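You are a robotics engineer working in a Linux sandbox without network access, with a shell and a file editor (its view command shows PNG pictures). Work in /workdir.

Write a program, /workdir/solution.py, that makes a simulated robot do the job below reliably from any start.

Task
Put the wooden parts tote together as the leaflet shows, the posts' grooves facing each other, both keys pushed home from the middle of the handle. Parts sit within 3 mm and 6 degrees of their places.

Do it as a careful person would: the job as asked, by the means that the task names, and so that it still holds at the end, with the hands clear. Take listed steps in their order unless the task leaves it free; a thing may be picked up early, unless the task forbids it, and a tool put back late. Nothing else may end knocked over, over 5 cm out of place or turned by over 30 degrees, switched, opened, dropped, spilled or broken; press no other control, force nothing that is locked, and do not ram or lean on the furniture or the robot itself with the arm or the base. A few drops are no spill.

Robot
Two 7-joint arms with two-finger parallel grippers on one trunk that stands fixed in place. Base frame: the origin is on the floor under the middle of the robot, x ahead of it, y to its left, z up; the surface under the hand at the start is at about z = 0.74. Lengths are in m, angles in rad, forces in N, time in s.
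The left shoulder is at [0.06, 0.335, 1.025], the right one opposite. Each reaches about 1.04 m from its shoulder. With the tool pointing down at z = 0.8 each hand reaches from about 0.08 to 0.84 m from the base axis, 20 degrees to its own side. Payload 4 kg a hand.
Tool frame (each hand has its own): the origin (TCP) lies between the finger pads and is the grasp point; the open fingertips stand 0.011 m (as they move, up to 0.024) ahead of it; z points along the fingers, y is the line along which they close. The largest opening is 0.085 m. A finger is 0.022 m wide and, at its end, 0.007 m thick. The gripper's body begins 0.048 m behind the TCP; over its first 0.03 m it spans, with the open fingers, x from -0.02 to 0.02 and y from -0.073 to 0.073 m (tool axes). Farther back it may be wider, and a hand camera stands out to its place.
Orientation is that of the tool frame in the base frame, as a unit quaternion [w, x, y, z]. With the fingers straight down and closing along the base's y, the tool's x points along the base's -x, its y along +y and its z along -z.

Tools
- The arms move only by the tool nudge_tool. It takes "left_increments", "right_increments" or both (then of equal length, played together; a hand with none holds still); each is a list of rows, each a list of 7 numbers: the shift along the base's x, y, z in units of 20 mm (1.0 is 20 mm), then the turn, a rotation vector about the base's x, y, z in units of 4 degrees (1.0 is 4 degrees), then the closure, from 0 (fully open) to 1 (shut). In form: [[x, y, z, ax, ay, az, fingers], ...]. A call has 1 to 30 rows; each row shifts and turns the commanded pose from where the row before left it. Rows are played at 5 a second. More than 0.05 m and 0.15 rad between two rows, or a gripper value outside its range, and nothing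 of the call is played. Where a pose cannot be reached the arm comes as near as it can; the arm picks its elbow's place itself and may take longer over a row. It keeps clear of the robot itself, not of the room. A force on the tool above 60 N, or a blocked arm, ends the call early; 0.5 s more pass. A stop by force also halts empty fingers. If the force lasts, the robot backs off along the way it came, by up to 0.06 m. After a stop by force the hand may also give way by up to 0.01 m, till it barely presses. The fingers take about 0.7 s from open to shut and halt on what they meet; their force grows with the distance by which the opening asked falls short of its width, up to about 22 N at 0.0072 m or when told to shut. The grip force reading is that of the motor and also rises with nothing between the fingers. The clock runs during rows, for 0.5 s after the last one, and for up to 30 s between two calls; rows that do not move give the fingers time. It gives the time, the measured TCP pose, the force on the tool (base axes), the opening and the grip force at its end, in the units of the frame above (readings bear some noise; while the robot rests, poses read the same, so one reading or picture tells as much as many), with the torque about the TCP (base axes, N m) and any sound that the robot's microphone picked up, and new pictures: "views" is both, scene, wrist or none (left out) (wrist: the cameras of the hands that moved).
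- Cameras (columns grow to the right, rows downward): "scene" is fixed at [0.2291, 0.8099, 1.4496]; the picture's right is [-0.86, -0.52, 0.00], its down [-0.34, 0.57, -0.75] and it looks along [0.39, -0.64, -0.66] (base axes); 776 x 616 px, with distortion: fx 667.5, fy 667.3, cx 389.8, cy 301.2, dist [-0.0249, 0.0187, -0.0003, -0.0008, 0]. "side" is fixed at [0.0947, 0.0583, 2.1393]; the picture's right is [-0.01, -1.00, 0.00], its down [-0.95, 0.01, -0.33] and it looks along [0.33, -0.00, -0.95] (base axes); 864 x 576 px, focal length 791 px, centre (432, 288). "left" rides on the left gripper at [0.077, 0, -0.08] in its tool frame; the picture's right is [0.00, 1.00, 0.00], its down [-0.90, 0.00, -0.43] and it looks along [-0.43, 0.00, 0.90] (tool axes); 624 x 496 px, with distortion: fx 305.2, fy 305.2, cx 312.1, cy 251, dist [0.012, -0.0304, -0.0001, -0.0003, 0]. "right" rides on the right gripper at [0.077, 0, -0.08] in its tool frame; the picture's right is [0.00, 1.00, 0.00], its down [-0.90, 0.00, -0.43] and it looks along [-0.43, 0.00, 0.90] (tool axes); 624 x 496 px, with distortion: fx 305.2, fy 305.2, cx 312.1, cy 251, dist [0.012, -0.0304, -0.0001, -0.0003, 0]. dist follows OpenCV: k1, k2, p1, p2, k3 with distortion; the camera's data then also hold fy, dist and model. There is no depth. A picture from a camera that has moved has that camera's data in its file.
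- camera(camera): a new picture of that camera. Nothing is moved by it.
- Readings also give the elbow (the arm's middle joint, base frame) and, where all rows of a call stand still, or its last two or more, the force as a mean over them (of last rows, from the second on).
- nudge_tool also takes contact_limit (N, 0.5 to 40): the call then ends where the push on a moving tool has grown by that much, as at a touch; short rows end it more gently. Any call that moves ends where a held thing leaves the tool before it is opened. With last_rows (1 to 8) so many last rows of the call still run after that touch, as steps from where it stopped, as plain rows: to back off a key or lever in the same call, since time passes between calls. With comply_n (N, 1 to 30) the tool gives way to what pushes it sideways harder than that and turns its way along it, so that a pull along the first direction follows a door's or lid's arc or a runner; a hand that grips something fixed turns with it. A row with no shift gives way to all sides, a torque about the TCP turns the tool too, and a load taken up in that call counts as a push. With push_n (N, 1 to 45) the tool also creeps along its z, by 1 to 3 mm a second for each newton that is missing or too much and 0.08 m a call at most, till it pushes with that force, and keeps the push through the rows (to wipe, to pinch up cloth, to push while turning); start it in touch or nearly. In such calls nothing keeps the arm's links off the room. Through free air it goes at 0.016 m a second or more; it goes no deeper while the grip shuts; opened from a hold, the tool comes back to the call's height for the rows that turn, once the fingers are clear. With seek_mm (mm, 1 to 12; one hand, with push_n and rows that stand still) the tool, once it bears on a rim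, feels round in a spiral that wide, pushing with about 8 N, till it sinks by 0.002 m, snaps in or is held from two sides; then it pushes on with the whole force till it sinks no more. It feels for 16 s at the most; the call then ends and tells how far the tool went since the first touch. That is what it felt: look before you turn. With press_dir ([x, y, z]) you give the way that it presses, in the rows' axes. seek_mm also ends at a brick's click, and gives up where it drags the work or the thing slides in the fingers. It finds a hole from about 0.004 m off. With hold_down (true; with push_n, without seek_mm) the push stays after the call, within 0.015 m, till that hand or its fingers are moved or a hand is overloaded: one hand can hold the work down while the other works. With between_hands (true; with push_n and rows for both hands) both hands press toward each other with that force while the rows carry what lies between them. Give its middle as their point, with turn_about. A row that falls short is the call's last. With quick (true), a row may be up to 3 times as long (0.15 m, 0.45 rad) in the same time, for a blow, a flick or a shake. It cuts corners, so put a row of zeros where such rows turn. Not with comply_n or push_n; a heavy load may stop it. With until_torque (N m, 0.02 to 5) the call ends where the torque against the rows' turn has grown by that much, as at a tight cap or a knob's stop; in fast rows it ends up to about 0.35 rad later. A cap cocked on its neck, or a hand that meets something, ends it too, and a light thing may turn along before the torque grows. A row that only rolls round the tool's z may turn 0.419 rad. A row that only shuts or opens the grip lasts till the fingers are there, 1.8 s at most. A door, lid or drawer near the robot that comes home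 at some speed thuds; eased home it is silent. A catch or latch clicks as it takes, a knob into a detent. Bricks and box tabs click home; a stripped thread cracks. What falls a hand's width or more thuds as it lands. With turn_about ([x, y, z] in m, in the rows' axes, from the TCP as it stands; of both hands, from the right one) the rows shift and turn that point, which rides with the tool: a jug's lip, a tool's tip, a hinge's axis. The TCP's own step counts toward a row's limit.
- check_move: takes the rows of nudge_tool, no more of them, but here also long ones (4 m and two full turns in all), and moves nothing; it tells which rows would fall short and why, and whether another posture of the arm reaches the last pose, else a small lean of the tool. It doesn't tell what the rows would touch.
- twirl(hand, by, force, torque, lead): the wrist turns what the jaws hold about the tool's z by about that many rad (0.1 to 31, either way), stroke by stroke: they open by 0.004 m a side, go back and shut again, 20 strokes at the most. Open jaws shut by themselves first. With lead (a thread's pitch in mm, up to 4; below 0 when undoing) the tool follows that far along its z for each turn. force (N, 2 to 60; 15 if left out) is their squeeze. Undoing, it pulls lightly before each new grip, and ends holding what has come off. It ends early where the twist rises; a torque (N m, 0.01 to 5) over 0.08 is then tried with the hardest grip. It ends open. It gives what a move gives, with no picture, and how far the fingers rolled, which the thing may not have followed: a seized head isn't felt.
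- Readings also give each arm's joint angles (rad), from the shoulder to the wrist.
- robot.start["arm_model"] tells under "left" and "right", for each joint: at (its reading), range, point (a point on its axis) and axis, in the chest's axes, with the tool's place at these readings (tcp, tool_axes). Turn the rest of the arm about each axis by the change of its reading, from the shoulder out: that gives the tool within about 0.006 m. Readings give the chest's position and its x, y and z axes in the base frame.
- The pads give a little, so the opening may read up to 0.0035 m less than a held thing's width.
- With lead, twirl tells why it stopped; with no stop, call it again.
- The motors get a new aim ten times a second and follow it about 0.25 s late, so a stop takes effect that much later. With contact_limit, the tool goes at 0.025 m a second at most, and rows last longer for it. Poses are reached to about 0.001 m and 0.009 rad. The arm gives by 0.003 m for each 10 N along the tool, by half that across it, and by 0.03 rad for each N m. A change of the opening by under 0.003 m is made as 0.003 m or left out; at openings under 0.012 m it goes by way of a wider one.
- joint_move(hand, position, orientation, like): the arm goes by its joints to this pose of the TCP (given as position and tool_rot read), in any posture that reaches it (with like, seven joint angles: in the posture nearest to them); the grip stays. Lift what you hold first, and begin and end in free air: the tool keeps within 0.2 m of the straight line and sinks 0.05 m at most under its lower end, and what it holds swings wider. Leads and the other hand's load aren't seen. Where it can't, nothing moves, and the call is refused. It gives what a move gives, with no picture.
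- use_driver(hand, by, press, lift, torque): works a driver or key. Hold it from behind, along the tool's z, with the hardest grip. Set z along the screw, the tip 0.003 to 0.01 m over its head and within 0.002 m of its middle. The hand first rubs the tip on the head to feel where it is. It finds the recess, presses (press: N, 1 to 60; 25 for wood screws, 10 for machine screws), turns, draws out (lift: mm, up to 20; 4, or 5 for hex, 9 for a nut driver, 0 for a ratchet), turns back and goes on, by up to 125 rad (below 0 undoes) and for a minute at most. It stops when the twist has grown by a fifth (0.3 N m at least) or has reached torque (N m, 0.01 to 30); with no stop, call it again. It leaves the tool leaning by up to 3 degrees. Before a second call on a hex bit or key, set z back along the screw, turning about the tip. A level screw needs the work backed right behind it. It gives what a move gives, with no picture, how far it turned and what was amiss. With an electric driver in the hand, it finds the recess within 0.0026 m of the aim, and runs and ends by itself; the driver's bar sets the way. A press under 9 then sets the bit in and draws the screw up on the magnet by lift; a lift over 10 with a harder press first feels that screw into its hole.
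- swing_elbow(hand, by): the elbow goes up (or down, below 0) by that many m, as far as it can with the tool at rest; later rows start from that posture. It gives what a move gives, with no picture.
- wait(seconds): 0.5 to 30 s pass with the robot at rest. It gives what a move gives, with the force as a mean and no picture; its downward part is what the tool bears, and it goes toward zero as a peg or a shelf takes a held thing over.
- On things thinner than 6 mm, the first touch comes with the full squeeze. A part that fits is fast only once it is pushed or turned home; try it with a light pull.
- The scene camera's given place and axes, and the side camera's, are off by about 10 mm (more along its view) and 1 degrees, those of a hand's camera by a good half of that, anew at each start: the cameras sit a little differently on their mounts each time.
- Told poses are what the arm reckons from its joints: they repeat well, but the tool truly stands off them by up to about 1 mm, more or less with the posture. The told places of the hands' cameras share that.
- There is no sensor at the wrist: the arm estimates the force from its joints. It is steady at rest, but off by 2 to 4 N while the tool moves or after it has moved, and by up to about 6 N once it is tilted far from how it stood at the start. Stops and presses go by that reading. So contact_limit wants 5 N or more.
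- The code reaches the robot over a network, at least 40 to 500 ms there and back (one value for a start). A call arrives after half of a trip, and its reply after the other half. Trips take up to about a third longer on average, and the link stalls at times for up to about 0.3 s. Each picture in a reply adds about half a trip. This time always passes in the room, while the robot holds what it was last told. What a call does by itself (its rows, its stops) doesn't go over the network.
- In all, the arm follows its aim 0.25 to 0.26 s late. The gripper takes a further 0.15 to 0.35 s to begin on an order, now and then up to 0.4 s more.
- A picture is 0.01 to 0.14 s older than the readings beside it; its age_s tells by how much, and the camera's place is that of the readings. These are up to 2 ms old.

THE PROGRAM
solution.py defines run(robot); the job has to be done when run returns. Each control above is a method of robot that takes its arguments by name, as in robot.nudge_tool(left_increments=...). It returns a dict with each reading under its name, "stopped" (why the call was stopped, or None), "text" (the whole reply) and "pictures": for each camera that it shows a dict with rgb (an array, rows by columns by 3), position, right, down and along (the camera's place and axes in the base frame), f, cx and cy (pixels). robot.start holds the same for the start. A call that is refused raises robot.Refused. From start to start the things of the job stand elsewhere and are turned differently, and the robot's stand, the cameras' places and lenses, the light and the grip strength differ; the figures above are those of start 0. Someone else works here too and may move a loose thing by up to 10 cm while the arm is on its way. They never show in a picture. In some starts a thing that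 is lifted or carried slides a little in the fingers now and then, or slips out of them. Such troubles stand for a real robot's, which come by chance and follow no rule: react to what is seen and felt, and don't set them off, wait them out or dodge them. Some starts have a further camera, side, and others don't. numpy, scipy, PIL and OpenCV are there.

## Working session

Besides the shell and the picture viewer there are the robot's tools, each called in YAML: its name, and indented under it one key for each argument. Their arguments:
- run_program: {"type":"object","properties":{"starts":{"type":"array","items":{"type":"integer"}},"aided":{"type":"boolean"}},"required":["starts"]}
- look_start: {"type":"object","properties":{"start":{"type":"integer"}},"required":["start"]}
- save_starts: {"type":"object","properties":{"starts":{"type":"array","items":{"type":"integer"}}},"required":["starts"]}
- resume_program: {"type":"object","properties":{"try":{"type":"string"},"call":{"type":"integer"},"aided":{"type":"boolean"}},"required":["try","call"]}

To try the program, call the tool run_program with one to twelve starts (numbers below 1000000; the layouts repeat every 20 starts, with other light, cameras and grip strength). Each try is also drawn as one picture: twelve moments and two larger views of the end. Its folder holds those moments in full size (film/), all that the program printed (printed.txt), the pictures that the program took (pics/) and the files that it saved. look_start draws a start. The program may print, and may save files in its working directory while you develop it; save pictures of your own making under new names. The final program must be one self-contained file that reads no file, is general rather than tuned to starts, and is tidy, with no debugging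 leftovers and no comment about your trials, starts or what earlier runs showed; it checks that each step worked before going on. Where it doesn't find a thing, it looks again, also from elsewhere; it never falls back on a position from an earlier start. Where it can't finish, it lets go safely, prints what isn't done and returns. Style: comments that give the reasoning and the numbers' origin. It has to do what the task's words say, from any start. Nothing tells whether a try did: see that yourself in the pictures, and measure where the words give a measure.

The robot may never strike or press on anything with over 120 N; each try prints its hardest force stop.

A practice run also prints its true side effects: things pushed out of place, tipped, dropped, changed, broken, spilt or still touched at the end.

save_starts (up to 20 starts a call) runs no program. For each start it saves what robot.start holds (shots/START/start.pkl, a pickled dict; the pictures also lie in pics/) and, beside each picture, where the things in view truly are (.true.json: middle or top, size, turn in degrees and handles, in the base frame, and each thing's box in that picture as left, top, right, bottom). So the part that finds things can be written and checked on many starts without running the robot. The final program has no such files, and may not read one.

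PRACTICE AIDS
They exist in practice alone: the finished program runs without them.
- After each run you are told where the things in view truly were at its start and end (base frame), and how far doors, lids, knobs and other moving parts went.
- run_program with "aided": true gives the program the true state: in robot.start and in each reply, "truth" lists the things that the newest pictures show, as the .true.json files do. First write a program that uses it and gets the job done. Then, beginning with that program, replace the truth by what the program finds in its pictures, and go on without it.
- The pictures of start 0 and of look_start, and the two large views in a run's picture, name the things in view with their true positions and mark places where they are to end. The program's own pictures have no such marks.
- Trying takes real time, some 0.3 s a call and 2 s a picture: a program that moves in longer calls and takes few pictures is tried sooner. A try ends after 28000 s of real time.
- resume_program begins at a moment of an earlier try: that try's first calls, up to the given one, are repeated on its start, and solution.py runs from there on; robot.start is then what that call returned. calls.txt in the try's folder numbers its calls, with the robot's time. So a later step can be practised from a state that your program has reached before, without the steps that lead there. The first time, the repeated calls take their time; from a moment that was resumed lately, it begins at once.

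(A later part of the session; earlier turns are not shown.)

```bash
cd /workdir && cat src/25_loose.py && cat dev/hooks.py && cat dev/x_fatal.py && cat build.py && ls dev runs
```

```text
def groove_signs(view, things, post):
    """For a post's sides +x, +y, -x and -y: how much the view speaks for a groove (above 0) or against.
    A groove shows as a dark stripe down the side's middle, and as a notch in the shoulder."""
    spots = np.array([(10.9, 0, z) for z in range(6, 92, 5)] + [(8.2, y, POST_TOP) for y in (-1, -0.3, 0.3, 1)])
    normals = np.where(spots[:, 2:] < POST_TOP, X, Z)
    scene, signs = view.scene(things)[0], np.zeros(4)
    for side in range(4):
        pose = inv(view.pose) @ post.pose @ turn(Z, 90 * side)
        points = carry(pose, spots[:, None] + np.outer((0, 7.3, -7.3), Y))
        pixels = view.project(points)
        depth = cast(scene, (points / points[..., 2:]).reshape(-1, 3))[0].reshape(-1, 3)
        usable = (((depth > points[..., 2] - 1) & view.shows(pixels)).all(1) & (norm(pixels[:, 1] - pixels[:, 2], axis=1) > 9)
                  & ((normals @ pose[:3, :3].T * unit(points[:, 0])).sum(1) < -0.3))
        shade = np.log(sample(view.rgb, pixels).mean(2) + 10)
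        # Light that falls off across the side leaves the middle between its flanks; the grain is under 0.1.
        contrast = abs(shade[:, 0] - np.median(shade, axis=1))
        signs[side] = np.clip(contrast / 0.1 - 1, -1, 1)[usable].sum()
    return signs


def read_grooves(views, things, post):
    """Turns a post's model to the quarter that all views of it so far speak for.  Returns whether it had to."""
    signs = post.grooves + sum(groove_signs(view, things, post) for view in views)
    quarter = np.argmax(signs + np.roll(signs, -1))
    post.grooves = np.roll(signs, -quarter)
    #DEV log('  grooves', post.grooves.round(), quarter, level=2)
    if quarter:
        post.own.home, post.own.slack = post.own.pose @ turn(Z, 90 * quarter), np.zeros(6)
    return bool(quarter)


# ---------------------------------------------------------------- things that lie loose

STRIDE = 2                            # px between the samples of a picture
LOOSE_PLAY = (3, 3, 3, 4, 4, 4)       # how well an outline gives a pose


class Sight:
    """What a view shows beyond the things that are known."""

    def __init__(self, view, things):
        self.view = view
        seen = view.colours[::STRIDE, ::STRIDE]
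        rays = view.rays(STRIDE * np.argwhere(np.ones_like(seen))[:, ::-1])
        scene, owners = view.scene(things)
        depth, block, _ = map(np.concatenate, zip(*(cast(scene, some) for some in np.array_split(rays, 16))))
        self.depth, owner = depth.reshape(seen.shape), owners[block].reshape(seen.shape)
        self.behind = carry(view.pose, rays * depth[:, None]).reshape(*seen.shape, 3)
        known = np.array([thing.kind.colour for thing in things] + [UNKNOWN, UNKNOWN])[owner]
        for k, thing in enumerate(things):
            for portrait in thing.portraits:
                pixels = portrait.project(carry(inv(portrait.pose), self.behind))
                known = np.where((owner == k) & (sample(np.uint8(portrait.colours), pixels, cv2.INTER_NEAREST) == seen), seen, known)
        telling = (owner < len(things)) & (view.rgb[::STRIDE, ::STRIDE].max(2) > 30)
        self.news = np.where(telling & (seen != known), seen, UNKNOWN)
        # For each colour of part: 1 where it shows though nothing known has it, and -1 where the known shows.
        # Walnut that blurs into the mat passes for pale wood, and pale wood in deep shade for walnut.
        self.evidence = np.zeros((3, *seen.shape), np.float32)
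        for colour in (PALE, WALNUT, BLUE):
            akin = (seen <= WALNUT) & (colour <= WALNUT)
            layer = np.select([self.news == colour, seen == colour, (seen == known) | (seen == MAT), akin], [1, 0.2, -1, 0.7], 0)
            self.evidence[colour] = cv2.GaussianBlur(np.float32(layer * telling), (0, 0), 0.6)

    def blobs(self, colour):
        """Patches of a colour that nothing known accounts for: the point behind each, and its area in mm2."""
        mask = cv2.morphologyEx(np.uint8(self.news == colour), cv2.MORPH_OPEN, np.ones((3, 3), np.uint8))
        count, labels = cv2.connectedComponents(mask)
        areas = (self.depth * STRIDE / self.view.focal[0]) ** 2
        return [(np.median(self.behind[labels == k], axis=0), areas[labels == k].sum()) for k in range(1, count)]


@functools.cache
def skin(kind):
    """500 points spread over a part's surface, their normals times the area that each stands for, and their colours."""
    low, high = kind.shape.corners.min((0, 1)), kind.shape.corners.max((0, 1))
    counts = np.ceil((high - low) / 2).astype(int)
    size = (high - low) / counts
    cells = low + size * (np.argwhere(np.ones(counts)) + 0.5)
    inside = np.pad(kind.shape.distance(cells, 1).reshape(counts) <= 0, 1).astype(int)
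    points, normals = [], []
    for k, axis in enumerate(np.eye(3)):
        step = np.diff(inside, axis=k)
        points += list(low + size * (np.argwhere(step) - 0.5 + axis / 2))
        normals += list(np.outer(-step[step != 0], axis) * size.prod() / size[k])
    chosen = np.random.default_rng(0).permutation(len(points))[:500]
    share, points = len(points) / len(chosen), np.array(points)[chosen]
    dowel = (points[:, 2] > POST_TOP + 2) & (kind is POST)
    return points, np.array(normals)[chosen] * share, np.where(dowel, PALE, kind.colour)


def likeness(kind, sights, poses, every=1):
    """For each pose: the area of the part's outline that the sights bear out, less what they deny; and its whole area."""
    points, normals, colours = (values[::every] for values in skin(kind))
    score, whole = np.zeros((2, len(poses)))
    for sight in sights:
        seen = inv(sight.view.pose) @ poses
        spots = points @ seen[:, :3, :3].swapaxes(1, 2) + seen[:, None, :3, 3]
        areas = -every * ((normals @ seen[:, :3, :3].swapaxes(1, 2)) * unit(spots)).sum(2).clip(None, 0)
        pixels = sight.view.project(spots)
        u, v = np.moveaxis(np.rint(pixels.clip(0, sight.view.size - STRIDE) / STRIDE).astype(int), -1, 0)
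        areas *= sight.view.shows(pixels) & (spots[..., 2] < sight.depth[v, u] + 2)
        score += (areas * sight.evidence[colours, v, u]).sum(1)
        whole += areas.sum(1)
    return score, whole


def resting_turns():
    """Each of a block's six faces downward, the underside first."""
    return [SAME, turn(X, 90), turn(Y, 90), turn(Y, -90), turn(X, -90), turn(X, 180)]


def outline_poses(kind, sights, solid, near):
    """Poses at which a part's outline fills a patch near a point, without sinking into the solid.  For each
    face that may lie downward, and for leaning poses, a family of guesses is shaken ever more gently;
    each keeps what improves it, and the worst drop out.  The families' winners come back, the best first."""
    random = np.random.default_rng(0)
    corners = kind.shape.corners.reshape(-1, 3)
    middle, length = (corners.min(0) + corners.max(0)) / 2, np.ptp(corners, axis=0).max()
    probes = skin(kind)[0][:24]
    guesses = [turn(Z, yaw) @ rest for rest in resting_turns() for yaw in range(0, 360, 20)]
    guesses += [twist(np.r_[0, 0, 0, v]) for v in Rotation.random(36, random).as_rotvec()]
    poses = np.array([shift(*near + Z * (1 - carry(guess, corners - middle)[:, 2].min())) @ guess for guess in guesses])
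    families, tries = len(poses) // 18, 24
    for k, spread in enumerate(np.geomspace(0.2, 0.008, 24)):
        # At first a guess keeps its face down.
        moves = random.normal(size=(len(poses) * tries, 6)) * spread * (length, length, length / 2, 1, 1, 1)
        moves *= random.random(moves.shape) < (0.9, 0.9, *[0.4 * (k > 3)] * 3, 0.6)
        moves[::tries] = 0
        shaken = np.repeat(poses, tries, 0)
        shaken[:, :3, :3] = Rotation.from_rotvec(moves[:, 3:]).as_matrix() @ shaken[:, :3, :3]
        shaken[:, :3, 3] += moves[:, :3]
        placed = shaken @ shift(*-middle)
        score, whole = likeness(kind, sights, placed, 4 if k < 10 else 2)
        sunk = -solid.distance((probes @ placed[:, :3, :3].swapaxes(1, 2) + placed[:, None, :3, 3]).reshape(-1, 3), 0)
        score = (score - 0.5 * whole.mean() * sunk.reshape(len(placed), -1).mean(1)).reshape(-1, tries)
        size = len(poses) // families
        best = (np.argsort(-score.max(1).reshape(families, size))[:, :max(2, size - 1 - (size > 8))]
                + size * np.arange(families)[:, None]).ravel()
        poses, scores = shaken[tries * best + score[best].argmax(1)], score[best].max(1)
    return [poses[k] @ shift(*-middle) for k in np.argsort(-scores) if scores[k] > 0.7 * scores.max()]


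def locate(kind, views, things, near, anchor):
    """A part of a kind that lies near a point, as a Thing on the anchor link, or None.  Its outline
    gives a few poses; each is fitted to the edges, and judged by outline and edges together."""
    #DEV record_fit(views, things, (kind, near), 'locate')
    sights = [Sight(view, things) for view in views]
    tried, best = [], (0, None)
    for pose in outline_poses(kind, sights, join(*(thing.solid for thing in things)), near):
        if kind in (SIDE, RAIL, HANDLE) and pose[2, 2] < 0:
            # These are the same either side up.
            pose = pose @ turn(Y, 180, kind.shape.corners.mean((0, 1)))
        if not any(length < 3 and degrees < 8 for length, degrees in (apart(pose, other) for other in tried)):
            tried.append(pose)
            part = Thing(kind, anchor, Link(inv(anchor.pose) @ pose, LOOSE_PLAY))
            fit(views, things + [part], (5, 4), only=part)
            if kind is POST:
                read_grooves(views, things + [part], part)
            found, expected = fit(views, things + [part], (3, 2, 2, 1.5), only=part)[part]
            (score,), (whole,) = likeness(kind, sights, part.pose[None])
            #DEV log('    candidate', (inv(anchor.pose) @ part.pose)[:3, 3].round(1), 'up', part.pose[2, :3].round(2), 'heading', round(angle_about(Z, X, part.pose[:3, 1] * (1, 1, 0))), 'edges', round(found), round(expected), 'outline', round(score), round(whole), level=2)
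            if found > 0.55 * expected > 10 and score > 0.35 * whole:
                best = max(best, (score * found / expected, part), key=lambda entry: entry[0])
    return best[1]
# ---- development hooks (never in the final file)
import pickle as _pk, io as _io, time as _time, traceback as _tb, base64 as _b64, zlib as _zl
_LOG = open('log.txt', 'w'); _FITS = open('fits.pkl', 'wb'); _N = [0, 0.0, None]; _KEEP = [0]
np.set_printoptions(suppress=True, linewidth=200, legacy='1.25')
def log(*a, level=1):
    print(f'{_N[0]:4d} {_N[1]:6.1f}', *a, file=_LOG, flush=True)
class _P(_pk.Pickler):
    def persistent_id(self, o):
        if isinstance(o, _Robot): return ('robot',)
        if isinstance(o, dict) and 'rgb' in o and 'serial' in o: return ('pic', o['serial'], {k: v for k, v in o.items() if k != 'rgb'}, o['rgb'].shape)
        if isinstance(o, np.ndarray) and o.ndim >= 2 and o.shape[0] > 400 and o.shape[1] > 400 and not (_KEEP[0] and o.ndim == 2): return ('none',)
        if id(o) in _IDS: return ('g', _IDS[id(o)])
_IDS = {id(v): k for k, v in globals().items() if k[0] != '_' and (isinstance(v, (Kind, Shape)) or isinstance(v, type) and v.__module__ == Link.__module__)}
def _dump(o):
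    f = _io.BytesIO(); _P(f).dump(o); return _zl.compress(f.getvalue(), 1)
def record_fit(views, things, reaches, only):
    _pk.dump((_N[0], _dump((views, things, reaches, only))), _FITS); _FITS.flush()
def checkpoint(job):
    for v in job.easel.portraits: v.colours
    _KEEP[0] = 1; open(f'state_{_N[0]}.pkl', 'wb').write(_dump(job)); _KEEP[0] = 0
class _Robot:
    def __init__(s, r):
        s.r = r; s.Refused = r.Refused; s.start = r.start
        for c, p in s.start.get('pictures', {}).items(): p['serial'] = f'000_{c}'
    def __getattr__(s, name):
        def f(**k):
            _N[0] += 1
            r = getattr(s.r, name)(**k); _N[1] = r.get('time_s', _N[1]); _N[2] = r
            for c, p in r.get('pictures', {}).items(): p['serial'] = f'{_N[0]:03d}_{c}'
            if r.get('sound') or 'sound' in r.get('text', '') or 'heard' in r.get('text', ''): log('SOUND', [l for l in r['text'].splitlines() if 'sound' in l or 'heard' in l])
            if r.get('stopped') and 'contact_limit' not in k: log('TEXT', r['text'][:400])
            return r
        return f
class _U(_pk.Unpickler):
    def persistent_load(self, p):
        if p[0] == 'robot': return self.robot
        if p[0] == 'pic': return dict(p[2], rgb=np.zeros(p[3], np.uint8))
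        if p[0] == 'g': return globals()[p[1]]
_Job = Job
def Job(robot):
    if 'state' not in OPTS: return _Job(robot)
    u = _U(_io.BytesIO(_zl.decompress(_b64.b64decode(OPTS['state'])))); u.robot = robot
    _N[0] = int(OPTS['call']); job = u.load()
    job.easel.portraits = [v for v in job.easel.portraits if v.__dict__.get('colours') is not None]
    return job
_IDS[id(_Job)] = '_Job'
_run = run
def run(robot):
    t = _time.time()
    try:
        if 'extra' in OPTS: exec(OPTS['extra'], globals())
        _run(_Robot(robot))
    except Exception:
        log(_tb.format_exc()); print(_tb.format_exc()[-800:])
    log('END real', round(_time.time() - t), 'cpu', round(_time.process_time()))
_fetch = _Job.fetch
def _f(self, seat):
    try: return _fetch(self, seat)
    except Trouble as t:
        if 'was found' in str(t) or 'no hand can take' in str(t):
            log('FATAL', t); checkpoint(self); raise SystemError(str(t))
        raise
_Job.fetch = _f
"""python3 build.py [dev] : concatenates src/*.py into solution.py (dev adds the hooks in dev/hooks.py)"""
import glob, sys, re
def source(dev=False):
    s=''.join(open(f).read() for f in sorted(glob.glob('/workdir/src/[0-9]*.py')))
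    if dev: s=re.sub(r'^(\s*)#DEV ',r'\1',s,flags=re.M)
    else: s=re.sub(r'^\s*#DEV .*\n','',s,flags=re.M)
    return s
if __name__=='__main__':
    dev=len(sys.argv)>1
    s=source(dev)
    if dev:
        o=dict(a.split('=',1) for a in sys.argv[2:])
        if 'state' in o:
            import base64
            o['call']=re.search(r'state_(\d+)',o['state'])[1]; o['state']=base64.b64encode(open(o['state'],'rb').read()).decode()
        if 'extra' in o: o['extra']=open(o['extra']).read()
        s+='\n\nOPTS='+repr(o)+'\n'+open('/workdir/dev/hooks.py').read()
    open('/workdir/solution.py','w').write(s)
    print(len(s.splitlines()),'lines')
dev:
crop.py
ed.py
f1.py
f2.py
f3.py
f4.py
fit1.pkl
fit2.pkl
fit3.pkl
fitdims.py
g1.py
g2.py
g3.py
g4.py
g5.py
geo.py
h1.py
h2.py
h3.py
hooks.py
k1.py
k2.py
k3.py
k4.py
k5.py
l1.py
l2.py
l3.py
l4.py
l5.py
mock.py
motiontest.py
pmodel.py
replay.py
show.py
sol.py
st.py
starts.py
t1.py
t2.py
t3.py
t4.py
t5.py
vis.py
x_fatal.py
x_near.py
x_once.py

runs:
002_start4
003_start9
004_start9
005_start9
006_start9
007_start1
007_start2
008_start1
009_start1
010_start1
011_start13
011_start18
011_start2
011_start4
011_start5
011_start8
012_start2
013_start2
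014_start20
014_start23
014_start24
014_start25
014_start27
014_start28
014_start29
014_start30
014_start31
014_start32
014_start37
014_start39
```

```bash
cd /workdir/runs && for s in 014_start*; do echo "== $s"; grep -h "TROUBLE\|FATAL\|END real\|FOUND\|HANDOVER\|LAY" $s/log.txt | cut -c1-170 | head -24; done
```

```text
== 014_start20
 400  606.4 TROUBLE stopped in row 5 (right hand): the arm was blocked (upper arm on something outside); the commanded pose is now the measured one
 595  908.8 TROUBLE stopped in row 5 (right hand): the arm was blocked (upper arm on something outside); the commanded pose is now the measured one
 678 1026.8 FOUND key [-126.9 -442.9  -14. ] up [ 0.02 -0.    1.  ] heading 36
 684 1044.0 LAY right [-150. -120.    0.] up [0. 0. 1.]
 775 1192.6 FOUND key [ -33.  -355.2   -0.1] up [ 0.01 -0.01  1.  ] heading 36
 884 1375.1 END real 1723 cpu 108
== 014_start23
 615  940.6 FOUND key [-170.7 -434.6  -13.9] up [ 0.02 -0.    1.  ] heading 45
 687 1060.7 FOUND key [ -39.5 -332.3    0.1] up [-0.01 -0.01  1.  ] heading -177
 765 1199.5 END real 1644 cpu 102
== 014_start24
 395  762.3 TROUBLE the short divider has slid too far in the fingers
 397  766.6 LAY right [ -30. -205.    0.] up [ 0. -0.  1.]
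 568 1113.6 TROUBLE the top rail is not where it was
 585 1144.5 FOUND top rail [-140.4  285.     7.7] up [0. 0. 1.] heading -90
 602 1188.6 TROUBLE the right hand fell short
 610 1200.6 TROUBLE the right hand fell short
 618 1212.5 TROUBLE the right hand fell short
 626 1224.6 TROUBLE the right hand fell short
 634 1236.6 TROUBLE the right hand fell short
 642 1248.5 TROUBLE the right hand fell short
 650 1260.4 TROUBLE the right hand fell short
 658 1272.3 TROUBLE the right hand fell short
 666 1284.2 TROUBLE the right hand fell short
 668 1286.6 LAY left [-140.  282.    8.] up [-0.01 -0.    1.  ]
 681 1317.4 END real 1691 cpu 87
== 014_start25
 633 1017.4 FOUND key [ -35.2 -314.6   -0.5] up [ 0.01 -0.01  1.  ] heading 0
 737 1189.1 FOUND key [-131.1 -425.4  -14.2] up [-0.01 -0.01  1.  ] heading -94
 745 1211.1 LAY right [-150.   20.    0.] up [0. 0. 1.]
 829 1358.8 END real 1749 cpu 107
== 014_start27
 627  972.1 FOUND key [ -35.1 -314.9   -0.7] up [-0.01 -0.    1.  ] heading -1
 703 1105.8 FOUND key [-119.4 -463.2  -14.7] up [ 0.01 -0.    1.  ] heading 24
 775 1233.5 END real 1704 cpu 107
== 014_start28
 656 1054.9 FOUND key [-170.1 -422.3   -7.8] up [0.01 0.47 0.89] heading 142
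 663 1074.2 LAY right [-150.   20.    0.] up [0. 0. 1.]
 758 1261.1 FOUND key [ -35.2 -315.    -0.2] up [0.02 0.   1.  ] heading 0
 839 1443.9 END real 2067 cpu 105
== 014_start29
 379  613.3 TROUBLE the right hand fell short
 575  943.6 TROUBLE the right hand fell short
 581  951.1 TROUBLE the right hand fell short
 587  958.6 TROUBLE the right hand fell short
 593  966.1 TROUBLE the right hand fell short
 599  973.8 TROUBLE the right hand fell short
 605  981.3 TROUBLE the right hand fell short
 611  989.0 TROUBLE the right hand fell short
 617  996.6 TROUBLE the right hand fell short
 623 1004.1 TROUBLE the right hand fell short
 629 1011.6 TROUBLE the right hand fell short
 631 1013.4 LAY left [-141.  285.    8.] up [0. 0. 1.]
 644 1041.9 END real 1350 cpu 74
== 014_start30
 644  957.4 FOUND key [-159.  -437.   -13.7] up [ 0.01 -0.01  1.  ] heading 121
 728 1099.3 FOUND key [ -35.1 -314.8    0.2] up [-0.   -0.01  1.  ] heading 0
 805 1232.8 END real 1644 cpu 100
== 014_start31
 410  663.9 TROUBLE the short divider has slid too far in the fingers
 412  667.0 LAY right [ -30. -205.    0.] up [0. 0. 1.]
 428  702.1 TROUBLE the short divider is not where it was
 498  812.9 TROUBLE the short divider did not stay in its place
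 522  853.5 FOUND short divider [ -29.8 -205.1   -0.1] up [ 0.06 -0.    1.  ] heading -90
 533  879.6 TROUBLE the short divider slipped out of the fingers
 549  903.0 FOUND short divider [ -30.7 -213.3    1. ] up [ 0.12 -0.    0.99] heading -90
 631 1022.0 TROUBLE the short divider would not go in
 699 1109.5 TROUBLE the short divider would not go in
 764 1192.0 TROUBLE the short divider would not go in
 834 1281.2 TROUBLE the short divider would not go in
 899 1363.1 TROUBLE the short divider would not go in
 971 1455.0 TROUBLE the short divider would not go in
1038 1538.7 TROUBLE the short divider would not go in
1108 1628.5 TROUBLE the short divider would not go in
1110 1630.5 LAY right [ -31. -214.    1.] up [ 0.12 -0.    0.99]
1122 1655.8 END real 2331 cpu 157
== 014_start32
  66  133.2 TROUBLE the post slipped out of the fingers
 193  333.2 FOUND post [118.8 146.   12.4] up [-0.  1. -0.] heading -174
 193  333.2 FATAL no hand can take the post where it lies
 193  333.2 END real 394 cpu 30
== 014_start37
 612  934.4 TROUBLE the top rail would not go in
 672  990.0 TROUBLE the top rail would not go in
 737 1050.8 TROUBLE the top rail would not go in
 799 1108.3 TROUBLE the top rail would not go in
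 857 1161.0 TROUBLE the top rail would not go in
 955 1298.6 FOUND key [-104.2 -431.4  -13.9] up [-0.02 -0.01  1.  ] heading 171
1047 1447.2 FOUND key [ -35.4 -315.1   -0.4] up [ 0.01 -0.01  1.  ] heading 0
1142 1622.1 END real 2391 cpu 154
== 014_start39
 367  638.3 TROUBLE the right hand fell short
 375  648.8 TROUBLE the right hand fell short
 383  659.3 TROUBLE the right hand fell short
 391  669.8 TROUBLE the right hand fell short
 399  680.3 TROUBLE the right hand fell short
 407  690.8 TROUBLE the right hand fell short
 415  701.5 TROUBLE the right hand fell short
 423  711.9 TROUBLE the right hand fell short
 431  722.4 TROUBLE the right hand fell short
 439  732.9 TROUBLE the right hand fell short
 441  735.0 LAY left [ 45. 285.   0.] up [-0.  0.  1.]
 454  762.8 END real 965 cpu 52
```

```bash
cd /workdir/runs && for s in 014_start2{0,3,5,7,8} 014_start3{0,7}; do echo "== $s"; grep -h "squeezed" $s/log.txt | awk '{printf "%s>%s(%s) ", $4,$5,$7}'; echo; grep -h "SITS" $s/log.txt | tail -3 | cut -c1-150; done; ls 014_start31; cat ../dev/show.py; cat ../dev/st.py; cat ../dev/mock.py | head -120
```

```text
== 014_start20
42.9>36.5(8.5) 36.5>29.6(8.7) 29.6>23.2(9.6) 23.2>19.4(19.8) 19.4>19.4(40.6) 43.3>37.2(9.7) 37.2>30.8(10.3) 30.8>24.3(10.6) 24.3>19.4(16.3) 19.4>19.4(41.3) 
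 869 1344.3   SITS handle 0.83 0.46 0.15 [ 0.04 -0.42  0.19] [-0.01 -0.12 -0.09]
 869 1344.3   SITS key 0.92 1.07 2.5 [ 1.22 -0.25  0.7 ] [-1.51 -1.98  0.22]
 869 1344.3   SITS key 0.93 0.46 3.27 [-0.02 -0.31  0.73] [-2.81  1.67  0.08]
== 014_start23
43.2>36.0(5.5) 36.0>28.4(5.7) 28.4>21.2(6.7) 21.2>19.1(23.9) 19.1>19.1(23.6) 42.9>36.5(7.2) 36.5>29.3(7.7) 29.3>22.3(8.1) 22.3>19.1(21.5) 19.1>19.1(36.8) 
 759 1181.3   SITS handle 0.77 1.03 0.36 [0.87 0.38 0.33] [-0.11  0.21  0.27]
 759 1181.3   SITS key 0.88 1.33 3.42 [ 1.27  0.15 -0.15] [-3.1  -1.44 -0.17]
 759 1181.3   SITS key 0.79 0.44 4.36 [-0.71 -0.32  0.57] [-2.98  3.1   0.68]
== 014_start25
43.2>36.7(6.9) 36.7>30.5(7.3) 30.5>24.0(7.8) 24.0>19.2(12.0) 19.2>19.2(29.9) 42.9>35.1(5.5) 35.1>28.4(6.5) 28.4>21.9(7.5) 21.9>19.2(17.8) 19.2>19.2(30.0) 
 823 1340.4   SITS handle 0.74 0.3 0.72 [-0.22 -0.04  0.07] [ 0.2  -0.62  0.32]
 823 1340.4   SITS key 0.93 0.54 2.97 [0.45 0.14 0.19] [-2.58 -1.35  0.62]
 823 1340.4   SITS key 0.74 1.46 5.61 [ 0.34 -1.09  1.71] [-4.21  3.32  1.67]
== 014_start27
42.9>36.7(9.3) 36.7>30.8(9.7) 30.8>24.9(8.5) 24.9>20.0(11.8) 20.0>19.1(24.4) 19.1>19.1(24.8) 42.9>36.7(7.7) 36.7>30.4(8.7) 30.4>24.4(9.0) 24.4>19.1(13.0) 19.1>19.1(31.7) 
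 769 1214.4   SITS handle 0.87 0.61 0.23 [-0.05 -0.62  0.04] [-0.02  0.22 -0.01]
 769 1214.4   SITS key 0.92 1.14 3.15 [ 0.42 -1.33  0.95] [-3.01 -0.92  0.12]
 769 1214.4   SITS key 0.9 0.8 2.79 [-0.47 -0.55  0.93] [-2.29  1.36  0.83]
== 014_start28
43.2>39.6(9.6) 39.6>34.8(8.3) 34.8>30.8(9.8) 30.8>26.8(9.7) 26.8>22.8(9.2) 22.8>19.2(11.2) 19.2>19.2(20.4) 43.2>40.0(10.9) 40.0>36.0(9.8) 36.0>32.8(11.7) 32.8>30.0(11.6) 30.0>27.2(11.9) 27.2>24.4(11.8) 24.4>22.4(12.6) 22.4>20.0(13.4) 20.0>19.2(16.1) 19.2>19.2(15.5) 
 833 1426.3   SITS handle 0.77 1.29 0.45 [0.96 0.75 0.3 ] [-0.08  0.42  0.15]
 833 1426.3   SITS key 0.84 0.58 3.46 [ 0.68 -0.31 -0.18] [-2.56 -2.3   0.35]
 833 1426.3   SITS key 0.71 0.52 4.8 [-0.52 -0.68  0.59] [-4.62  0.9   0.98]
== 014_start30
42.5>36.0(4.8) 36.0>29.5(5.8) 29.5>23.2(6.5) 23.2>19.3(11.4) 19.3>19.3(23.4) 43.2>37.3(7.1) 37.3>31.7(6.4) 31.7>24.8(4.7) 24.8>19.3(8.1) 19.3>19.3(23.4) 
 799 1215.0   SITS handle 0.81 0.48 0.37 [-0.16 -0.4   0.16] [ 0.06 -0.36 -0.06]
 799 1215.0   SITS key 0.9 0.38 2.64 [ 0.38 -0.32  0.59] [-2.24 -1.36  0.26]
 799 1215.0   SITS key 0.86 0.72 3.99 [ 0.17 -0.36  0.81] [-3.01  2.59 -0.38]
== 014_start37
42.9>36.3(10.8) 36.3>30.0(11.0) 30.0>24.0(11.0) 24.0>19.2(15.2) 19.2>19.2(37.9) 42.9>37.2(10.6) 37.2>31.2(11.0) 31.2>25.2(10.5) 25.2>20.1(13.9) 20.1>19.2(37.5) 19.2>19.2(37.7) 
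1136 1600.9   SITS handle 0.86 0.79 0.14 [ 0.33 -0.7   0.1 ] [0.03 0.14 0.01]
1136 1600.9   SITS key 0.95 1.11 2.98 [ 0.78 -1.04  0.97] [-2.75 -1.09  0.32]
1136 1600.9   SITS key 0.87 0.85 3.79 [-0.5  -0.84  1.1 ] [-3.23  1.92 -0.48]
calls.txt
film
film.png
fits.pkl
log.txt
pics
printed.txt
solution.py
state_1038.pkl
state_1108.pkl
state_126.pkl
state_169.pkl
state_198.pkl
state_234.pkl
state_272.pkl
state_304.pkl
state_344.pkl
state_384.pkl
state_410.pkl
state_428.pkl
state_456.pkl
state_498.pkl
state_533.pkl
state_60.pkl
state_631.pkl
state_699.pkl
state_764.pkl
state_834.pkl
state_899.pkl
state_93.pkl
state_971.pkl
"""show.py run scale crop(px or 0) call...: overlays of the last fit at those calls, centred on the held/last part"""
import vis,replay,numpy as np,sys
S=vis.load(); globals().update({k:v for k,v in S.items() if k[:2]!='__'})
run,scale,crop=sys.argv[1],float(sys.argv[2]),int(sys.argv[3]); plain='plain' in sys.argv; calls=[int(a) for a in sys.argv[4:] if a.isdigit()]
cols=int(([a[5:] for a in sys.argv if a[:5]=='cols=']+[2])[0])
last={}
for n,o in replay.fits(S,run,lambda n:n in calls): last[n]=o
ims=[]
for n in calls:
    views,things,reaches,only=last[n]
    if only!='locate': fit(views,things,reaches,only)
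    part=only if isinstance(only,Thing) else next((t for t in things if len(t.links)==3 and t.links[0].play[0]>0 and t.links[0] is not things[0].links[0]),things[-1])
    for v in views:
        im=cv2.resize(np.array(v.picture['rgb']),None,fx=scale,fy=scale,interpolation=cv2.INTER_CUBIC) if plain else vis.overlay(S,v,things,scale)
        if crop:
            c=v.project(carry(inv(v.pose),reaches[1] if only=='locate' else carry(part.pose,part.kind.shape.corners.mean((0,1)))))*scale
            h=int(crop*scale/2); u,w=np.clip(c,h,np.array(im.shape[1::-1])-h).astype(int); im=im[w-h:w+h,u-h:u+h]
        ims.append(im)
vis.sheet(ims,cols=cols)
"""loads a saved state"""
import pickle,zlib,io,numpy as np
def state(S,path):
    class U(pickle.Unpickler):
        def persistent_load(s,p):
            if p[0]=='pic': return dict(p[2],rgb=np.zeros(p[3],np.uint8))
            if p[0]=='g': return S[p[1].replace('_Job','Job')]
    return U(io.BytesIO(zlib.decompress(open('/workdir/runs/'+path,'rb').read()))).load()
"""kinematic-only mock: checks the planner on all layouts"""
import vis,starts,sys,time,numpy as np
from scipy.spatial.transform import Rotation
S=vis.load(); globals().update({k:v for k,v in S.items() if k[:2]!='__'})
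LEVEL=int(sys.argv[1])
S['log']=lambda *a,level=1: print(*a) if (level<=LEVEL or (LEVEL==0 and a[0] in('PLAN','HANDOVER','TROUBLE'))) else None
class _D(dict):
    def __missing__(s,k): return 0
S['_N']=[0,0,_D()]
class Mock:
    class Refused(Exception): pass
    def __init__(s,start): s.start=start; s.r={k:v for k,v in start.items()}; s.rows=0; s.calls=0; s.pics=0
    def upd(s,h,T):
        s.r[h+'_position']=T[:3,3]/1000; x,y,z,w=Rotation.from_matrix(T[:3,:3]).as_quat(); s.r[h+'_tool_rot']=[w,x,y,z]
        s.r[h+'_elbow']=s.hand(h).posture(T).elbow/1000
    def hand(s,h): return s.job.hands[h=='right']
    def nudge_tool(s,**k):
        s.calls+=1
        for h in('left','right'):
            if h+'_increments' in k:
                T=s.hand(h).tool.copy()
                for r in k[h+'_increments']:
                    assert np.linalg.norm(r[:3])<=2.5 and np.linalg.norm(r[3:6])*4<=8.59
                    T[:3,3]+=np.array(r[:3])*20; T[:3,:3]=Rotation.from_rotvec(np.array(r[3:6])*4,degrees=True).as_matrix()@T[:3,:3]; s.rows+=1
                s.upd(h,T); s.r[h+"_finger_gap"]=max((1-r[6])*.0852,.019*any(t.started and not t.part for t in s.job.seats)) if r[6]<1 else s.width/1000
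        return s.r
    def swing_elbow(s,hand,by): s.upd(hand,s.hand(hand).tool); return s.r
    def camera(s,camera): s.pics+=1; return s.start
S['fit']=lambda views,things,*a,**k:{t:Support(10,10) for t in things}
S['vote']=lambda *a:(np.zeros(6),0)
Cell.calibrate=lambda self,views:print('views',len(views)) if len(views)<8 else None
S['read_grooves']=lambda *a:False
S['borne_out']=lambda *a:1
close0=Job.close_on
def close_on(self,take,tool): self.robot.width=take.grasp.width; return close0(self,take,tool)
Job.close_on=close_on
def search(self,kind):
    k=self.robot.keys.pop(0); c=np.array(k['centre'])*1000
    pose=shift(*c)@turn(Z,k['yaw']-90)@turn(Y,k['tilt'])@shift(0,-6.3,-7.9)
    self.look_round(c-(0,0,8),38,4)
    part=Thing(KEY,self.kit,Link(inv(self.kit.pose)@pose,LOOSE_PLAY)); self.parts.append(part); return part
Job.search=search
if __name__=='__main__':
  for i in map(int,sys.argv[2:]):
    s,k,keys=starts.load(i); m=Mock(s); m.keys=keys; job=m.job=Job(m); job.rough_board=lambda:shift(*k,754); t=time.time()
    for p,y in zip(job.parts,(-90,0,-90,180)): p.own.home=p.own.home@turn(Z,y)
    try: job.build(); job.withdraw(); res='ok'
    except Trouble as e:
        import traceback,pickle; res='FAIL '+str(e)+' '+' '.join(f.name for f in traceback.extract_tb(e.__traceback__))
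    print('start',i,k,res,'calls',m.calls,'rows',m.rows,'pics',m.pics,'cpu',round(time.time()-t),flush=True)
```

```bash
cd /workdir/runs && awk '$1>=384 && $1<=430' 014_start31/log.txt | cut -c1-190 | grep -v "borne out\|raised" | head -70; echo ......; awk '$1>=370 && $1<=397' 014_start24/log.txt | cut -c1-190 | grep -v "borne out\|raised\|play" | head -30
```

```text
 384  619.5   SITS side panel 0.99 0.07 0.53 [-0.42  0.02  0.01] [-0.02  0.51 -0.13]
 384  619.5 PLAN short divider [ 0. 51.] right from [ -30. -205.] tool z [ 0.    0.21 -0.98] y [1. 0. 0.] at [  0. -38.  67.]
 385  623.6    play right 1  err [ 0.  -0.4 -0.1] 0.09 F [-1.3 -0.6 -0.7] gap 26.0 swivel 14 roll -69 
 386  625.8    play right 7  err [-0.6 -0.9  0.1] 0.31 F [ 0.2  0.3 -0.4] gap 26.0 swivel 5 roll -82 
 387  628.0    play right 7  err [-0.  -0.7  0. ] 0.19 F [-1.1  0.2  0. ] gap 26.0 swivel 13 roll -86 
 388  630.1    play right 7  err [ 0.4  0.1 -0.1] 0.32 F [-0.4  0.   0.8] gap 26.0 swivel 15 roll -84 
 389  631.2    play right 2  err [-0.  -0.4  0.3] 0.24 F [-1.9 -0.4 -0.5] gap 26.0 swivel 16 roll -83 
 390  631.2   pick look [ 0.23 -0.06  0.  ] [-0.   -0.19  0.06] arm [-0.54 -0.38  0.29]
 391  634.3    play right 9 {'contact_limit': 8} err [ 0.2 -0.1 -0.4] 0.24 F [-1.6 -0.4  0.2] gap 26.0 swivel 16 roll -82 
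 392  635.6    play right 1  err [ 0.2 -0.1  0. ] 0.16 F [-1.7 -0.3  0.3] gap 6.0 swivel 16 roll -82 
 393  637.3    play right 5 {'contact_limit': 20} err [ 0.2 -0.3  0.2] 0.0 F [-0.4 -0.6 -0.8] gap 6.0 swivel 16 roll -83 
 394  639.5    play left 7  err [-0.3  0.3 -1.8] 0.51 F [0.9 0.5 0. ] gap 18.0 swivel -7 roll 56 
 395  641.7    play left 7  err [ 0.2  0.9 -0.6] 0.47 F [ 0.9 -0.2  0.7] gap 18.0 swivel -2 roll 82 
 396  643.6    play left 6  err [ 0.4  0.5 -0.2] 0.26 F [ 0.6 -0.3  0.8] gap 18.0 swivel -1 roll 100 
 397  645.8    play right 7  err [-0.5 -1.   0. ] 0.0 F [-0.9 -0.9 -0.9] gap 6.0 swivel 15 roll -83 
 398  647.9    play right 7  err [ 0.1  0.1 -0.4] 0.43 F [-1.2 -0.4 -0.1] gap 6.0 swivel 9 roll -24 
 399  650.0    play right 7  err [0.7 0.9 0.4] 0.2 F [ 0.3 -0.4 -0.1] gap 6.0 swivel 3 roll 46 
 400  651.7    play right 5  err [-0.3 -0.1 -0.5] 0.14 F [-0.1 -0.3 -0.2] gap 6.0 swivel 3 roll 48 
 401  653.4    play right 5 {'contact_limit': 10} err [ 0.1  0.4 -0.3] 0.14 F [-0.2  0.7 -0.2] gap 6.0 swivel 3 roll 49 
 402  655.3    play left 1  err [ 0.4  0.  -0.2] 0.17 F [0.6 0.4 0.1] gap 84.8 swivel -1 roll 100 
 402  655.3   watch 9 doubt [0.22, 0.32] [ -7. 151. 180.]
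 403  658.1    play left 7  err [ 0.2 -0.  -0.5] 0.22 F [ 1.6  2.  -0.6] gap 84.8 swivel -3 roll 111 
 404  660.1    play left 7  err [0.5 0.2 0.3] 0.45 F [2.  3.5 0. ] gap 84.8 swivel -13 roll 131 
 405  661.2    play left 2  err [ 0.4  0.1 -0. ] 0.26 F [2.2 3.4 0.5] gap 84.8 swivel -13 roll 131 
 407  661.2    slide [1. 4.] -8.0 46
 407  661.2   observe 0.83 moved [1.7 0.2 1.9] [ -0.1 -10.9   0.1] base [-0.06  0.02]
 407  661.2    host side panel [0. 0. 0.] [0. 0. 0.] 0
 407  661.2    host side panel [0. 0. 0.] [0. 0. 0.] 0
 408  663.9    play right 4 {'contact_limit': 15} err [ 0.7  0.1 -0. ] 0.13 F [-0.9  0.1 -0.4] gap 6.0 swivel -1 roll 60 
 410  663.9    slide [0. 0.] 0.0 0
 410  663.9   observe 0.86 moved [0.2 0.1 0.2] [ 0. -0. -0.] base [ 0.05 -0.05]
 410  663.9 TROUBLE the short divider has slid too far in the fingers
 411  665.9    play left 1 {'contact_limit': 20} err [0.  0.1 0.1] 0.0 F [2.2 3.1 0.7] gap 84.8 swivel -13 roll 131 
 412  667.0    play right 2 {'contact_limit': 20} err [-0.2  0.2 -0. ] 0.0 F [-1.4  0.2 -0.9] gap 6.0 swivel -1 roll 60 
 412  667.0 LAY right [ -30. -205.    0.] up [0. 0. 1.]
 413  672.9    play right 7  err [-0.8  0.6  0.8] 0.2 F [-0.1 -1.  -0.5] gap 6.0 swivel 1 roll 43 
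 414  675.0    play right 7  err [-0.8 -0.4 -0.2] 0.39 F [-0.7 -0.8 -1.3] gap 6.0 swivel 17 roll -37 
 415  677.1    play right 7  err [-0.2  0.   0.1] 0.3 F [-1.  -0.1 -0.8] gap 6.0 swivel 30 roll -82 
 417  681.8    play right 7  err [ 0.5 -0.2 -0.1] 0.51 F [-0.5 -0.7 -0.4] gap 6.0 swivel 1 roll -113 
 418  684.7    play right 16 {'contact_limit': 6} err [-0.3 -0.5 14.5] 0.48 F [-0.7 -1.4  0.5] gap 6.0 swivel 2 roll -116 stopped in row 11 (right hand): the force on the tool changed by as 
 419  686.0    play right 1  err [0. 0. 0.] 0.49 F [-0.9 -1.4 -0.3] gap 18.0 swivel 2 roll -117 
 420  687.3    play right 3  err [-0.7  0.3  0.2] 0.47 F [-1.5 -0.6  0. ] gap 18.0 swivel 2 roll -114 
 420  687.3 PLAN short divider [ 0. 51.] right from [ -30. -205.] tool z [ 0. -0. -1.] y [-1. -0.  0.] at [-0. 42. 75.]
 421  690.2    play right 1  err [-0.5  0.2 -0.3] 0.23 F [-1.4 -0.7  0. ] gap 26.0 swivel 2 roll -113 
 422  692.4    play right 7  err [ 0.2 -0.1 -0.5] 0.21 F [-1.3 -0.8 -0.6] gap 26.0 swivel -4 roll -72 
 423  694.5    play right 7  err [ 0.7 -0.1 -0.4] 0.35 F [-0.2  0.1 -0.7] gap 26.0 swivel -19 roll -10 
 425  697.7    play right 7  err [-0.5 -0.9 -0.5] 0.06 F [ 0.4 -0.3 -0.8] gap 26.0 swivel -28 roll 41 
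 427  702.1    play right 8  err [ 0.5  0.4 -0.8] 0.37 F [-0.4 -0.8 -0.1] gap 26.0 swivel -11 roll 96 
 428  702.1   pick look [-0.87  2.67 -9.26] [ 0.66 -0.61 -0.14] arm [ 0.55 -0.05 -0.04]
 428  702.1 TROUBLE the short divider is not where it was
 429  703.5    play left 1 {'contact_limit': 20} err [ 0. -0.  0.] 0.0 F [0.3 2.6 0.1] gap 84.8 swivel -13 roll 131 
 430  704.4    play right 1 {'contact_limit': 20} err [0. 0. 0.] 0.0 F [-0.3 -1.1 -0.1] gap 26.0 swivel -11 roll 96 
 430  704.4 PLAN short divider [ 0. 51.] right from [  35. -345.] tool z [ 0.   -0.21 -0.98] y [-1.  0.  0.] at [ 0. 38. 67.]
......
 372  717.0   pick look [ 0.09 -0.01  0.01] [ 0.   -0.23  0.02] arm [0.28 0.02 0.04]
 385  747.0   watch 14 doubt [0.26, 0.42] [ -5. 231.  84.]
 392  758.7    slide [-1.  1.] 2.4 40
 392  758.7   observe 0.91 moved [-1.   0.3  0.7] [ 0.2  2.5 -0. ] base [ 0.55 -0.1 ]
 392  758.7    host side panel [0. 0. 0.] [0. 0. 0.] 0
 392  758.7    host side panel [0. 0. 0.] [0. 0. 0.] 0
 395  762.3    slide [0. 0.] 0.0 0
 395  762.3   observe 0.91 moved [ 0.   0.  -0.1] [-0.   0.2 -0. ] base [ 0.19 -0.05]
 395  762.3 TROUBLE the short divider has slid too far in the fingers
 397  766.6 LAY right [ -30. -205.    0.] up [ 0. -0.  1.]
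```

```bash
cd /workdir/runs && awk '$1>=456 && $1<=590' 014_start31/log.txt | cut -c1-170 | grep -v "borne out\|raised\|play\|candidate\|poise" | head -50
```

```text
 456  743.9   SITS short divider 0.87 0.48 0.22 [ 0.1  -0.36  0.39] [-0.17 -0.12  0.07]
 456  743.9 PLAN short divider [  0. -51.] right from [  35. -205.] tool z [ 0.    0.21 -0.98] y [1. 0. 0.] at [  0. -38.  67.]
 462  755.3   pick look [ 0.15 -0.06  0.01] [-0.   -0.21  0.04] arm [-0.69 -0.48  0.21]
 470  771.5   watch 9 doubt [0.24, 0.34] [  7. 277. 101.]
 476  780.8    slide [-4.  9.] -0.8 59
 476  780.8   observe 0.83 moved [-4.5  0.  10. ] [ 0.2 -0.2  0.1] base [0.12 0.35]
 476  780.8    host side panel [0. 0. 0.] [0. 0. 0.] 0
 476  780.8    host side panel [0. 0. 0.] [0. 0. 0.] 0
 479  783.0    slide [0. 0.] 0.0 0
 479  783.0   observe 0.81 moved [-0.2  0.   0.3] [-0.   0.3  0. ] base [0.19 0.29]
 482  788.6   pushed to 4 [[0.59, -0.1, 0.28], [0.4, -0.1, 0.45]] [-0.1 -0.2 -0.2] False
 483  792.7   pushed to 81.5 [[0.27, 1.03, 33.63], [-0.15, 1.03, 32.88]] [-1.1 -0.7  0.8] True
 485  792.7    slide [1. 2.] -3.2 20
 485  792.7   observe 0.92 moved [0.8 0.2 1.2] [-0.3 -2.9 -0.1] base [0.08 0.37]
 485  792.7   seen [[0.35, -0.85, 27.82], [0.34, -0.74, 32.62]]
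 489  798.8    slide [0. 1.] -0.8 5
 489  798.8   observe 0.92 moved [ 0.4 -0.1  0.7] [-0.1 -0.9  0. ] base [0.22 0.26]
 491  803.2   pushed to 4 [[0.65, 0.06, -0.56], [0.5, 0.06, -0.13]] [-0.6 -1.3 -0.7] False
 492  809.3   pushed to 81.5 [[0.17, 0.32, -1.18], [0.02, 0.32, -0.97]] [ 0.4 -1.4  2.1] False
 494  809.3    slide [ 0. -2.] -0.0 1
 494  809.3   observe 0.96 moved [-0.5  0.1 -0.8] [ 0.   0.7 -0. ] base [-0.26  0.44]
 494  809.3   seen [[0.02, 0.22, 0.5], [0.23, 0.23, -0.67]]
 498  812.9   SITS short divider 0.93 3.39 2.1 [-2.29 -0.96  2.99] [0.31 2.07 0.11]
 498  812.9 TROUBLE the short divider did not stay in its place
 509  831.1   patches short divider [(-13.0, -224.0, -0.0, 0.72)]
 522  853.5 FOUND short divider [ -29.8 -205.1   -0.1] up [ 0.06 -0.    1.  ] heading -90
 522  853.5 PLAN short divider [  0. -51.] right from [ -30. -205.] tool z [ 0.   -0.21 -0.98] y [-1.  0.  0.] at [ 0. 38. 67.]
 530  872.6   pick look [ 0.22 -0.03  0.91] [-1.11 -0.05 -0.  ] arm [-0.79 -0.01  0.25]
 533  879.6 TROUBLE the short divider slipped out of the fingers
 539  887.9   patches short divider [(-28.0, -218.0, -0.0, 0.4)]
 549  903.0 FOUND short divider [ -30.7 -213.3    1. ] up [ 0.12 -0.    0.99] heading -90
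 549  903.0 PLAN short divider [  0. -51.] right from [ -31. -213.] tool z [ 0.   -0.21 -0.98] y [-1.  0.  0.] at [ 0. 38. 67.]
 556  920.3   pick look [ 0.01  0.43 -0.42] [ 0.07  0.09 -0.05] arm [-0.7  -0.3   0.18]
 564  936.3   watch 9 doubt [0.24, 0.34] [118. 205. 175.]
 569  942.7    slide [0. 0.] 0.0 0
 569  942.7   observe 0.91 moved [-0.1  0.5  0.4] [-0.3  0.2 -0.2] base [0.07 0.43]
 569  942.7    host side panel [0. 0. 0.] [0. 0. 0.] 0
 569  942.7    host side panel [0. 0. 0.] [0. 0. 0.] 0
 572  945.4    slide [0. 0.] 0.0 0
 572  945.4   observe 0.87 moved [-0.  -0.1 -0.2] [-0.5 -0.   0. ] base [0.09 0.38]
 575  951.3   pushed to 4 [[0.12, 0.07, 0.03], [0.65, 0.07, -0.26]] [-0.4  0.2 -0.7] False
 576  953.5   pushed to 81.5 [[0.12, -0.49, 60.25], [0.64, -0.49, 60.41]] [-1.   0.5  1. ] True
 578  953.5    slide [0. 0.] 0.0 0
 578  953.5   observe 0.82 moved [ 0.1 -0.1 -0.2] [-0.4 -0.3 -0. ] base [0.06 0.37]
 578  953.5   seen [[-0.01, -0.31, 60.41], [0.5, -0.31, 60.29]]
 582  957.8    slide [0. 0.] 0.0 0
 582  957.8   observe 0.88 moved [-0.1 -0.2  0.4] [1.1 0.3 0.3] base [0.16 0.5 ]
 585  963.7   pushed to 4 [[-0.3, 0.48, -0.52], [-0.03, 0.48, -0.49]] [-0.7 -0.2 -0.4] False
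 586  965.9   pushed to 81.5 [[0.42, -0.79, 59.91], [0.72, -0.79, 60.38]] [-0.1 -0.7  0.9] True
 588  965.9    slide [0. 0.] 0.0 0
```

```bash
cd /workdir/runs && awk '$1>=535 && $1<=585' 014_start37/log.txt | cut -c1-170 | grep -v "borne out\|raised\|play\|candidate" | head -30; echo ...;  awk '$1>=857 && $1<=900' 014_start37/log.txt | cut -c1-170 | grep -v "borne out\|raised\|play\|candidate" | head -24; grep "SITS post" 014_start37/log.txt | cut -c1-120
```

```text
 545  861.4   pick look [-0.18 -0.42  0.11] [0.09 0.26 0.25] arm [ 1.5  -0.27 -2.51]
 552  874.6   watch 1 doubt [0.52, 0.52] [ 246. -148.  203.]
 558  883.4    slide [ 7. -6.] -1.6 59
 558  883.4   observe 0.66 moved [ 6.8 -0.1 -5.7] [-0.1 -1.2 -0.1] base [0.48 0.61]
 558  883.4    host post [0.2 0.2 0.2] [-0.9  1.1  1. ] 1
 558  883.4    host post [-0.3  0.5  0. ] [ 0.3  0.4 -0.4] 0
 561  885.8    slide [-7.  5.] -0.0 1
 561  885.8   observe 0.7 moved [ 0.6  0.  -0.3] [-0.   0.1 -0. ] base [0.44 0.53]
 562  887.8    poise [[-0.01, 0.39, -0.35], [0.1, 0.39, -0.35]]
 563  889.8   pushed to 4 [[0.49, -0.11, 4.15], [0.6, -0.11, 4.15]] [ 1.2 -2.3  2.6] True
 565  889.8    slide [-7.  5.] -0.0 2
 565  889.8   observe 0.65 moved [ 0.4  0.  -0.3] [ 0.  0. -0.] base [0.42 0.46]
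 565  889.8   seen [[0.17, -0.33, 13.17], [0.08, -0.33, 13.09]]
 569  892.6    slide [-7.  5.] -0.0 2
 569  892.6   observe 0.7 moved [ 0.2 -0.  -0.1] [-0.2 -0.   0.2] base [0.41 0.52]
 570  894.7    poise [[-0.39, 0.8, -0.39], [-0.47, 0.8, -0.62]]
 571  895.9    poise [[0.01, -0.5, 0.21], [-0.07, -0.5, -0.02]]
 572  897.9   pushed to 4 [[0.31, -0.8, 4.31], [0.23, -0.8, 4.08]] [ 0.  -1.4  0. ] True
 574  897.9    slide [-3.  2.] -0.0 1
 574  897.9   observe 0.66 moved [ 0.1  0.  -0.2] [ 0.1  0.  -0.1] base [0.41 0.33]
 574  897.9   seen [[0.6, -0.83, 13.18], [0.44, -0.83, 13.07]]
 578  900.8    slide [-7.  5.] -0.0 2
 578  900.8   observe 0.65 moved [ 0. -0.  0.] [-0.1  0.   0.1] base [0.45 0.42]
 579  902.8    poise [[-0.33, 0.33, -0.38], [-0.17, 0.33, -0.43]]
 580  904.7   pushed to 4 [[0.11, -0.57, 4.22], [0.26, -0.57, 4.17]] [ 1.9 -1.7  2.1] True
 582  904.7    slide [-3.  2.] -0.0 1
 582  904.7   observe 0.66 moved [ 0.1  0.  -0.1] [ 0.3 -0.  -0.2] base [0.43 0.41]
 582  904.7   seen [[0.55, -0.75, 13.18], [0.22, -0.75, 13.13]]
...
 857 1161.0 TROUBLE the top rail would not go in
 861 1165.9   watch 4 doubt [0.51, 0.67] [ 144. -252.  197.]
 865 1170.5    slide [-3.  2.] -0.0 2
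 865 1170.5    slide [-8. -8.] -7.2 5
 865 1170.5    slide [ 2. -8.] 7.2 6
 865 1170.5    slide [-8. -8.] 8.0 22
 865 1170.5    slide [-3.  2.] -0.0 2
 865 1170.5    slide [ 1. -1.] -4.0 11
 865 1170.5    slide [0. 4.] 8.0 14
 865 1170.5    slide [-2.  9.] 8.0 19
 865 1170.5    slide [-2. -8.] 8.0 2
 865 1170.5    slide [-8. -5.] 4.8 7
 865 1170.5    slide [-7. -8.] -2.4 17
 865 1170.5    slide [-8. -7.] -0.0 84
 865 1170.5    slide [-1. -4.] -7.2 28
 865 1170.5    slide [-1. -7.] -6.4 3
 865 1170.5    slide [-3.  0.] 7.2 17
 865 1170.5    slide [-6. -3.] 8.0 4
 865 1170.5    slide [ 2. -4.] 7.2 6
 865 1170.5    slide [-5. -2.] 8.0 21
 865 1170.5    slide [5. 5.] -0.0 51
 865 1170.5    slide [-6.  8.] 2.4 5
 865 1170.5    slide [-6. -6.] 4.8 8
 865 1170.5    slide [ 5. 12.] -7.2 1
  91  150.0   SITS post 0.93 0.19 0.88 [0.53 0.22 0.03] [ 0.07 -0.66 -0.58]
 125  196.2   SITS post 0.94 0.78 0.48 [ 0.95 -0.12 -0.39] [ 0.02 -0.31  0.37]
 160  246.9   SITS post 0.91 0.38 0.69 [-0.31 -0.22 -0.24] [ 0.07  0.24 -0.65]
 190  289.0   SITS post 0.9 0.73 0.85 [ 0.78  0.57 -0.54] [ 0.22 -0.48  0.67]
```

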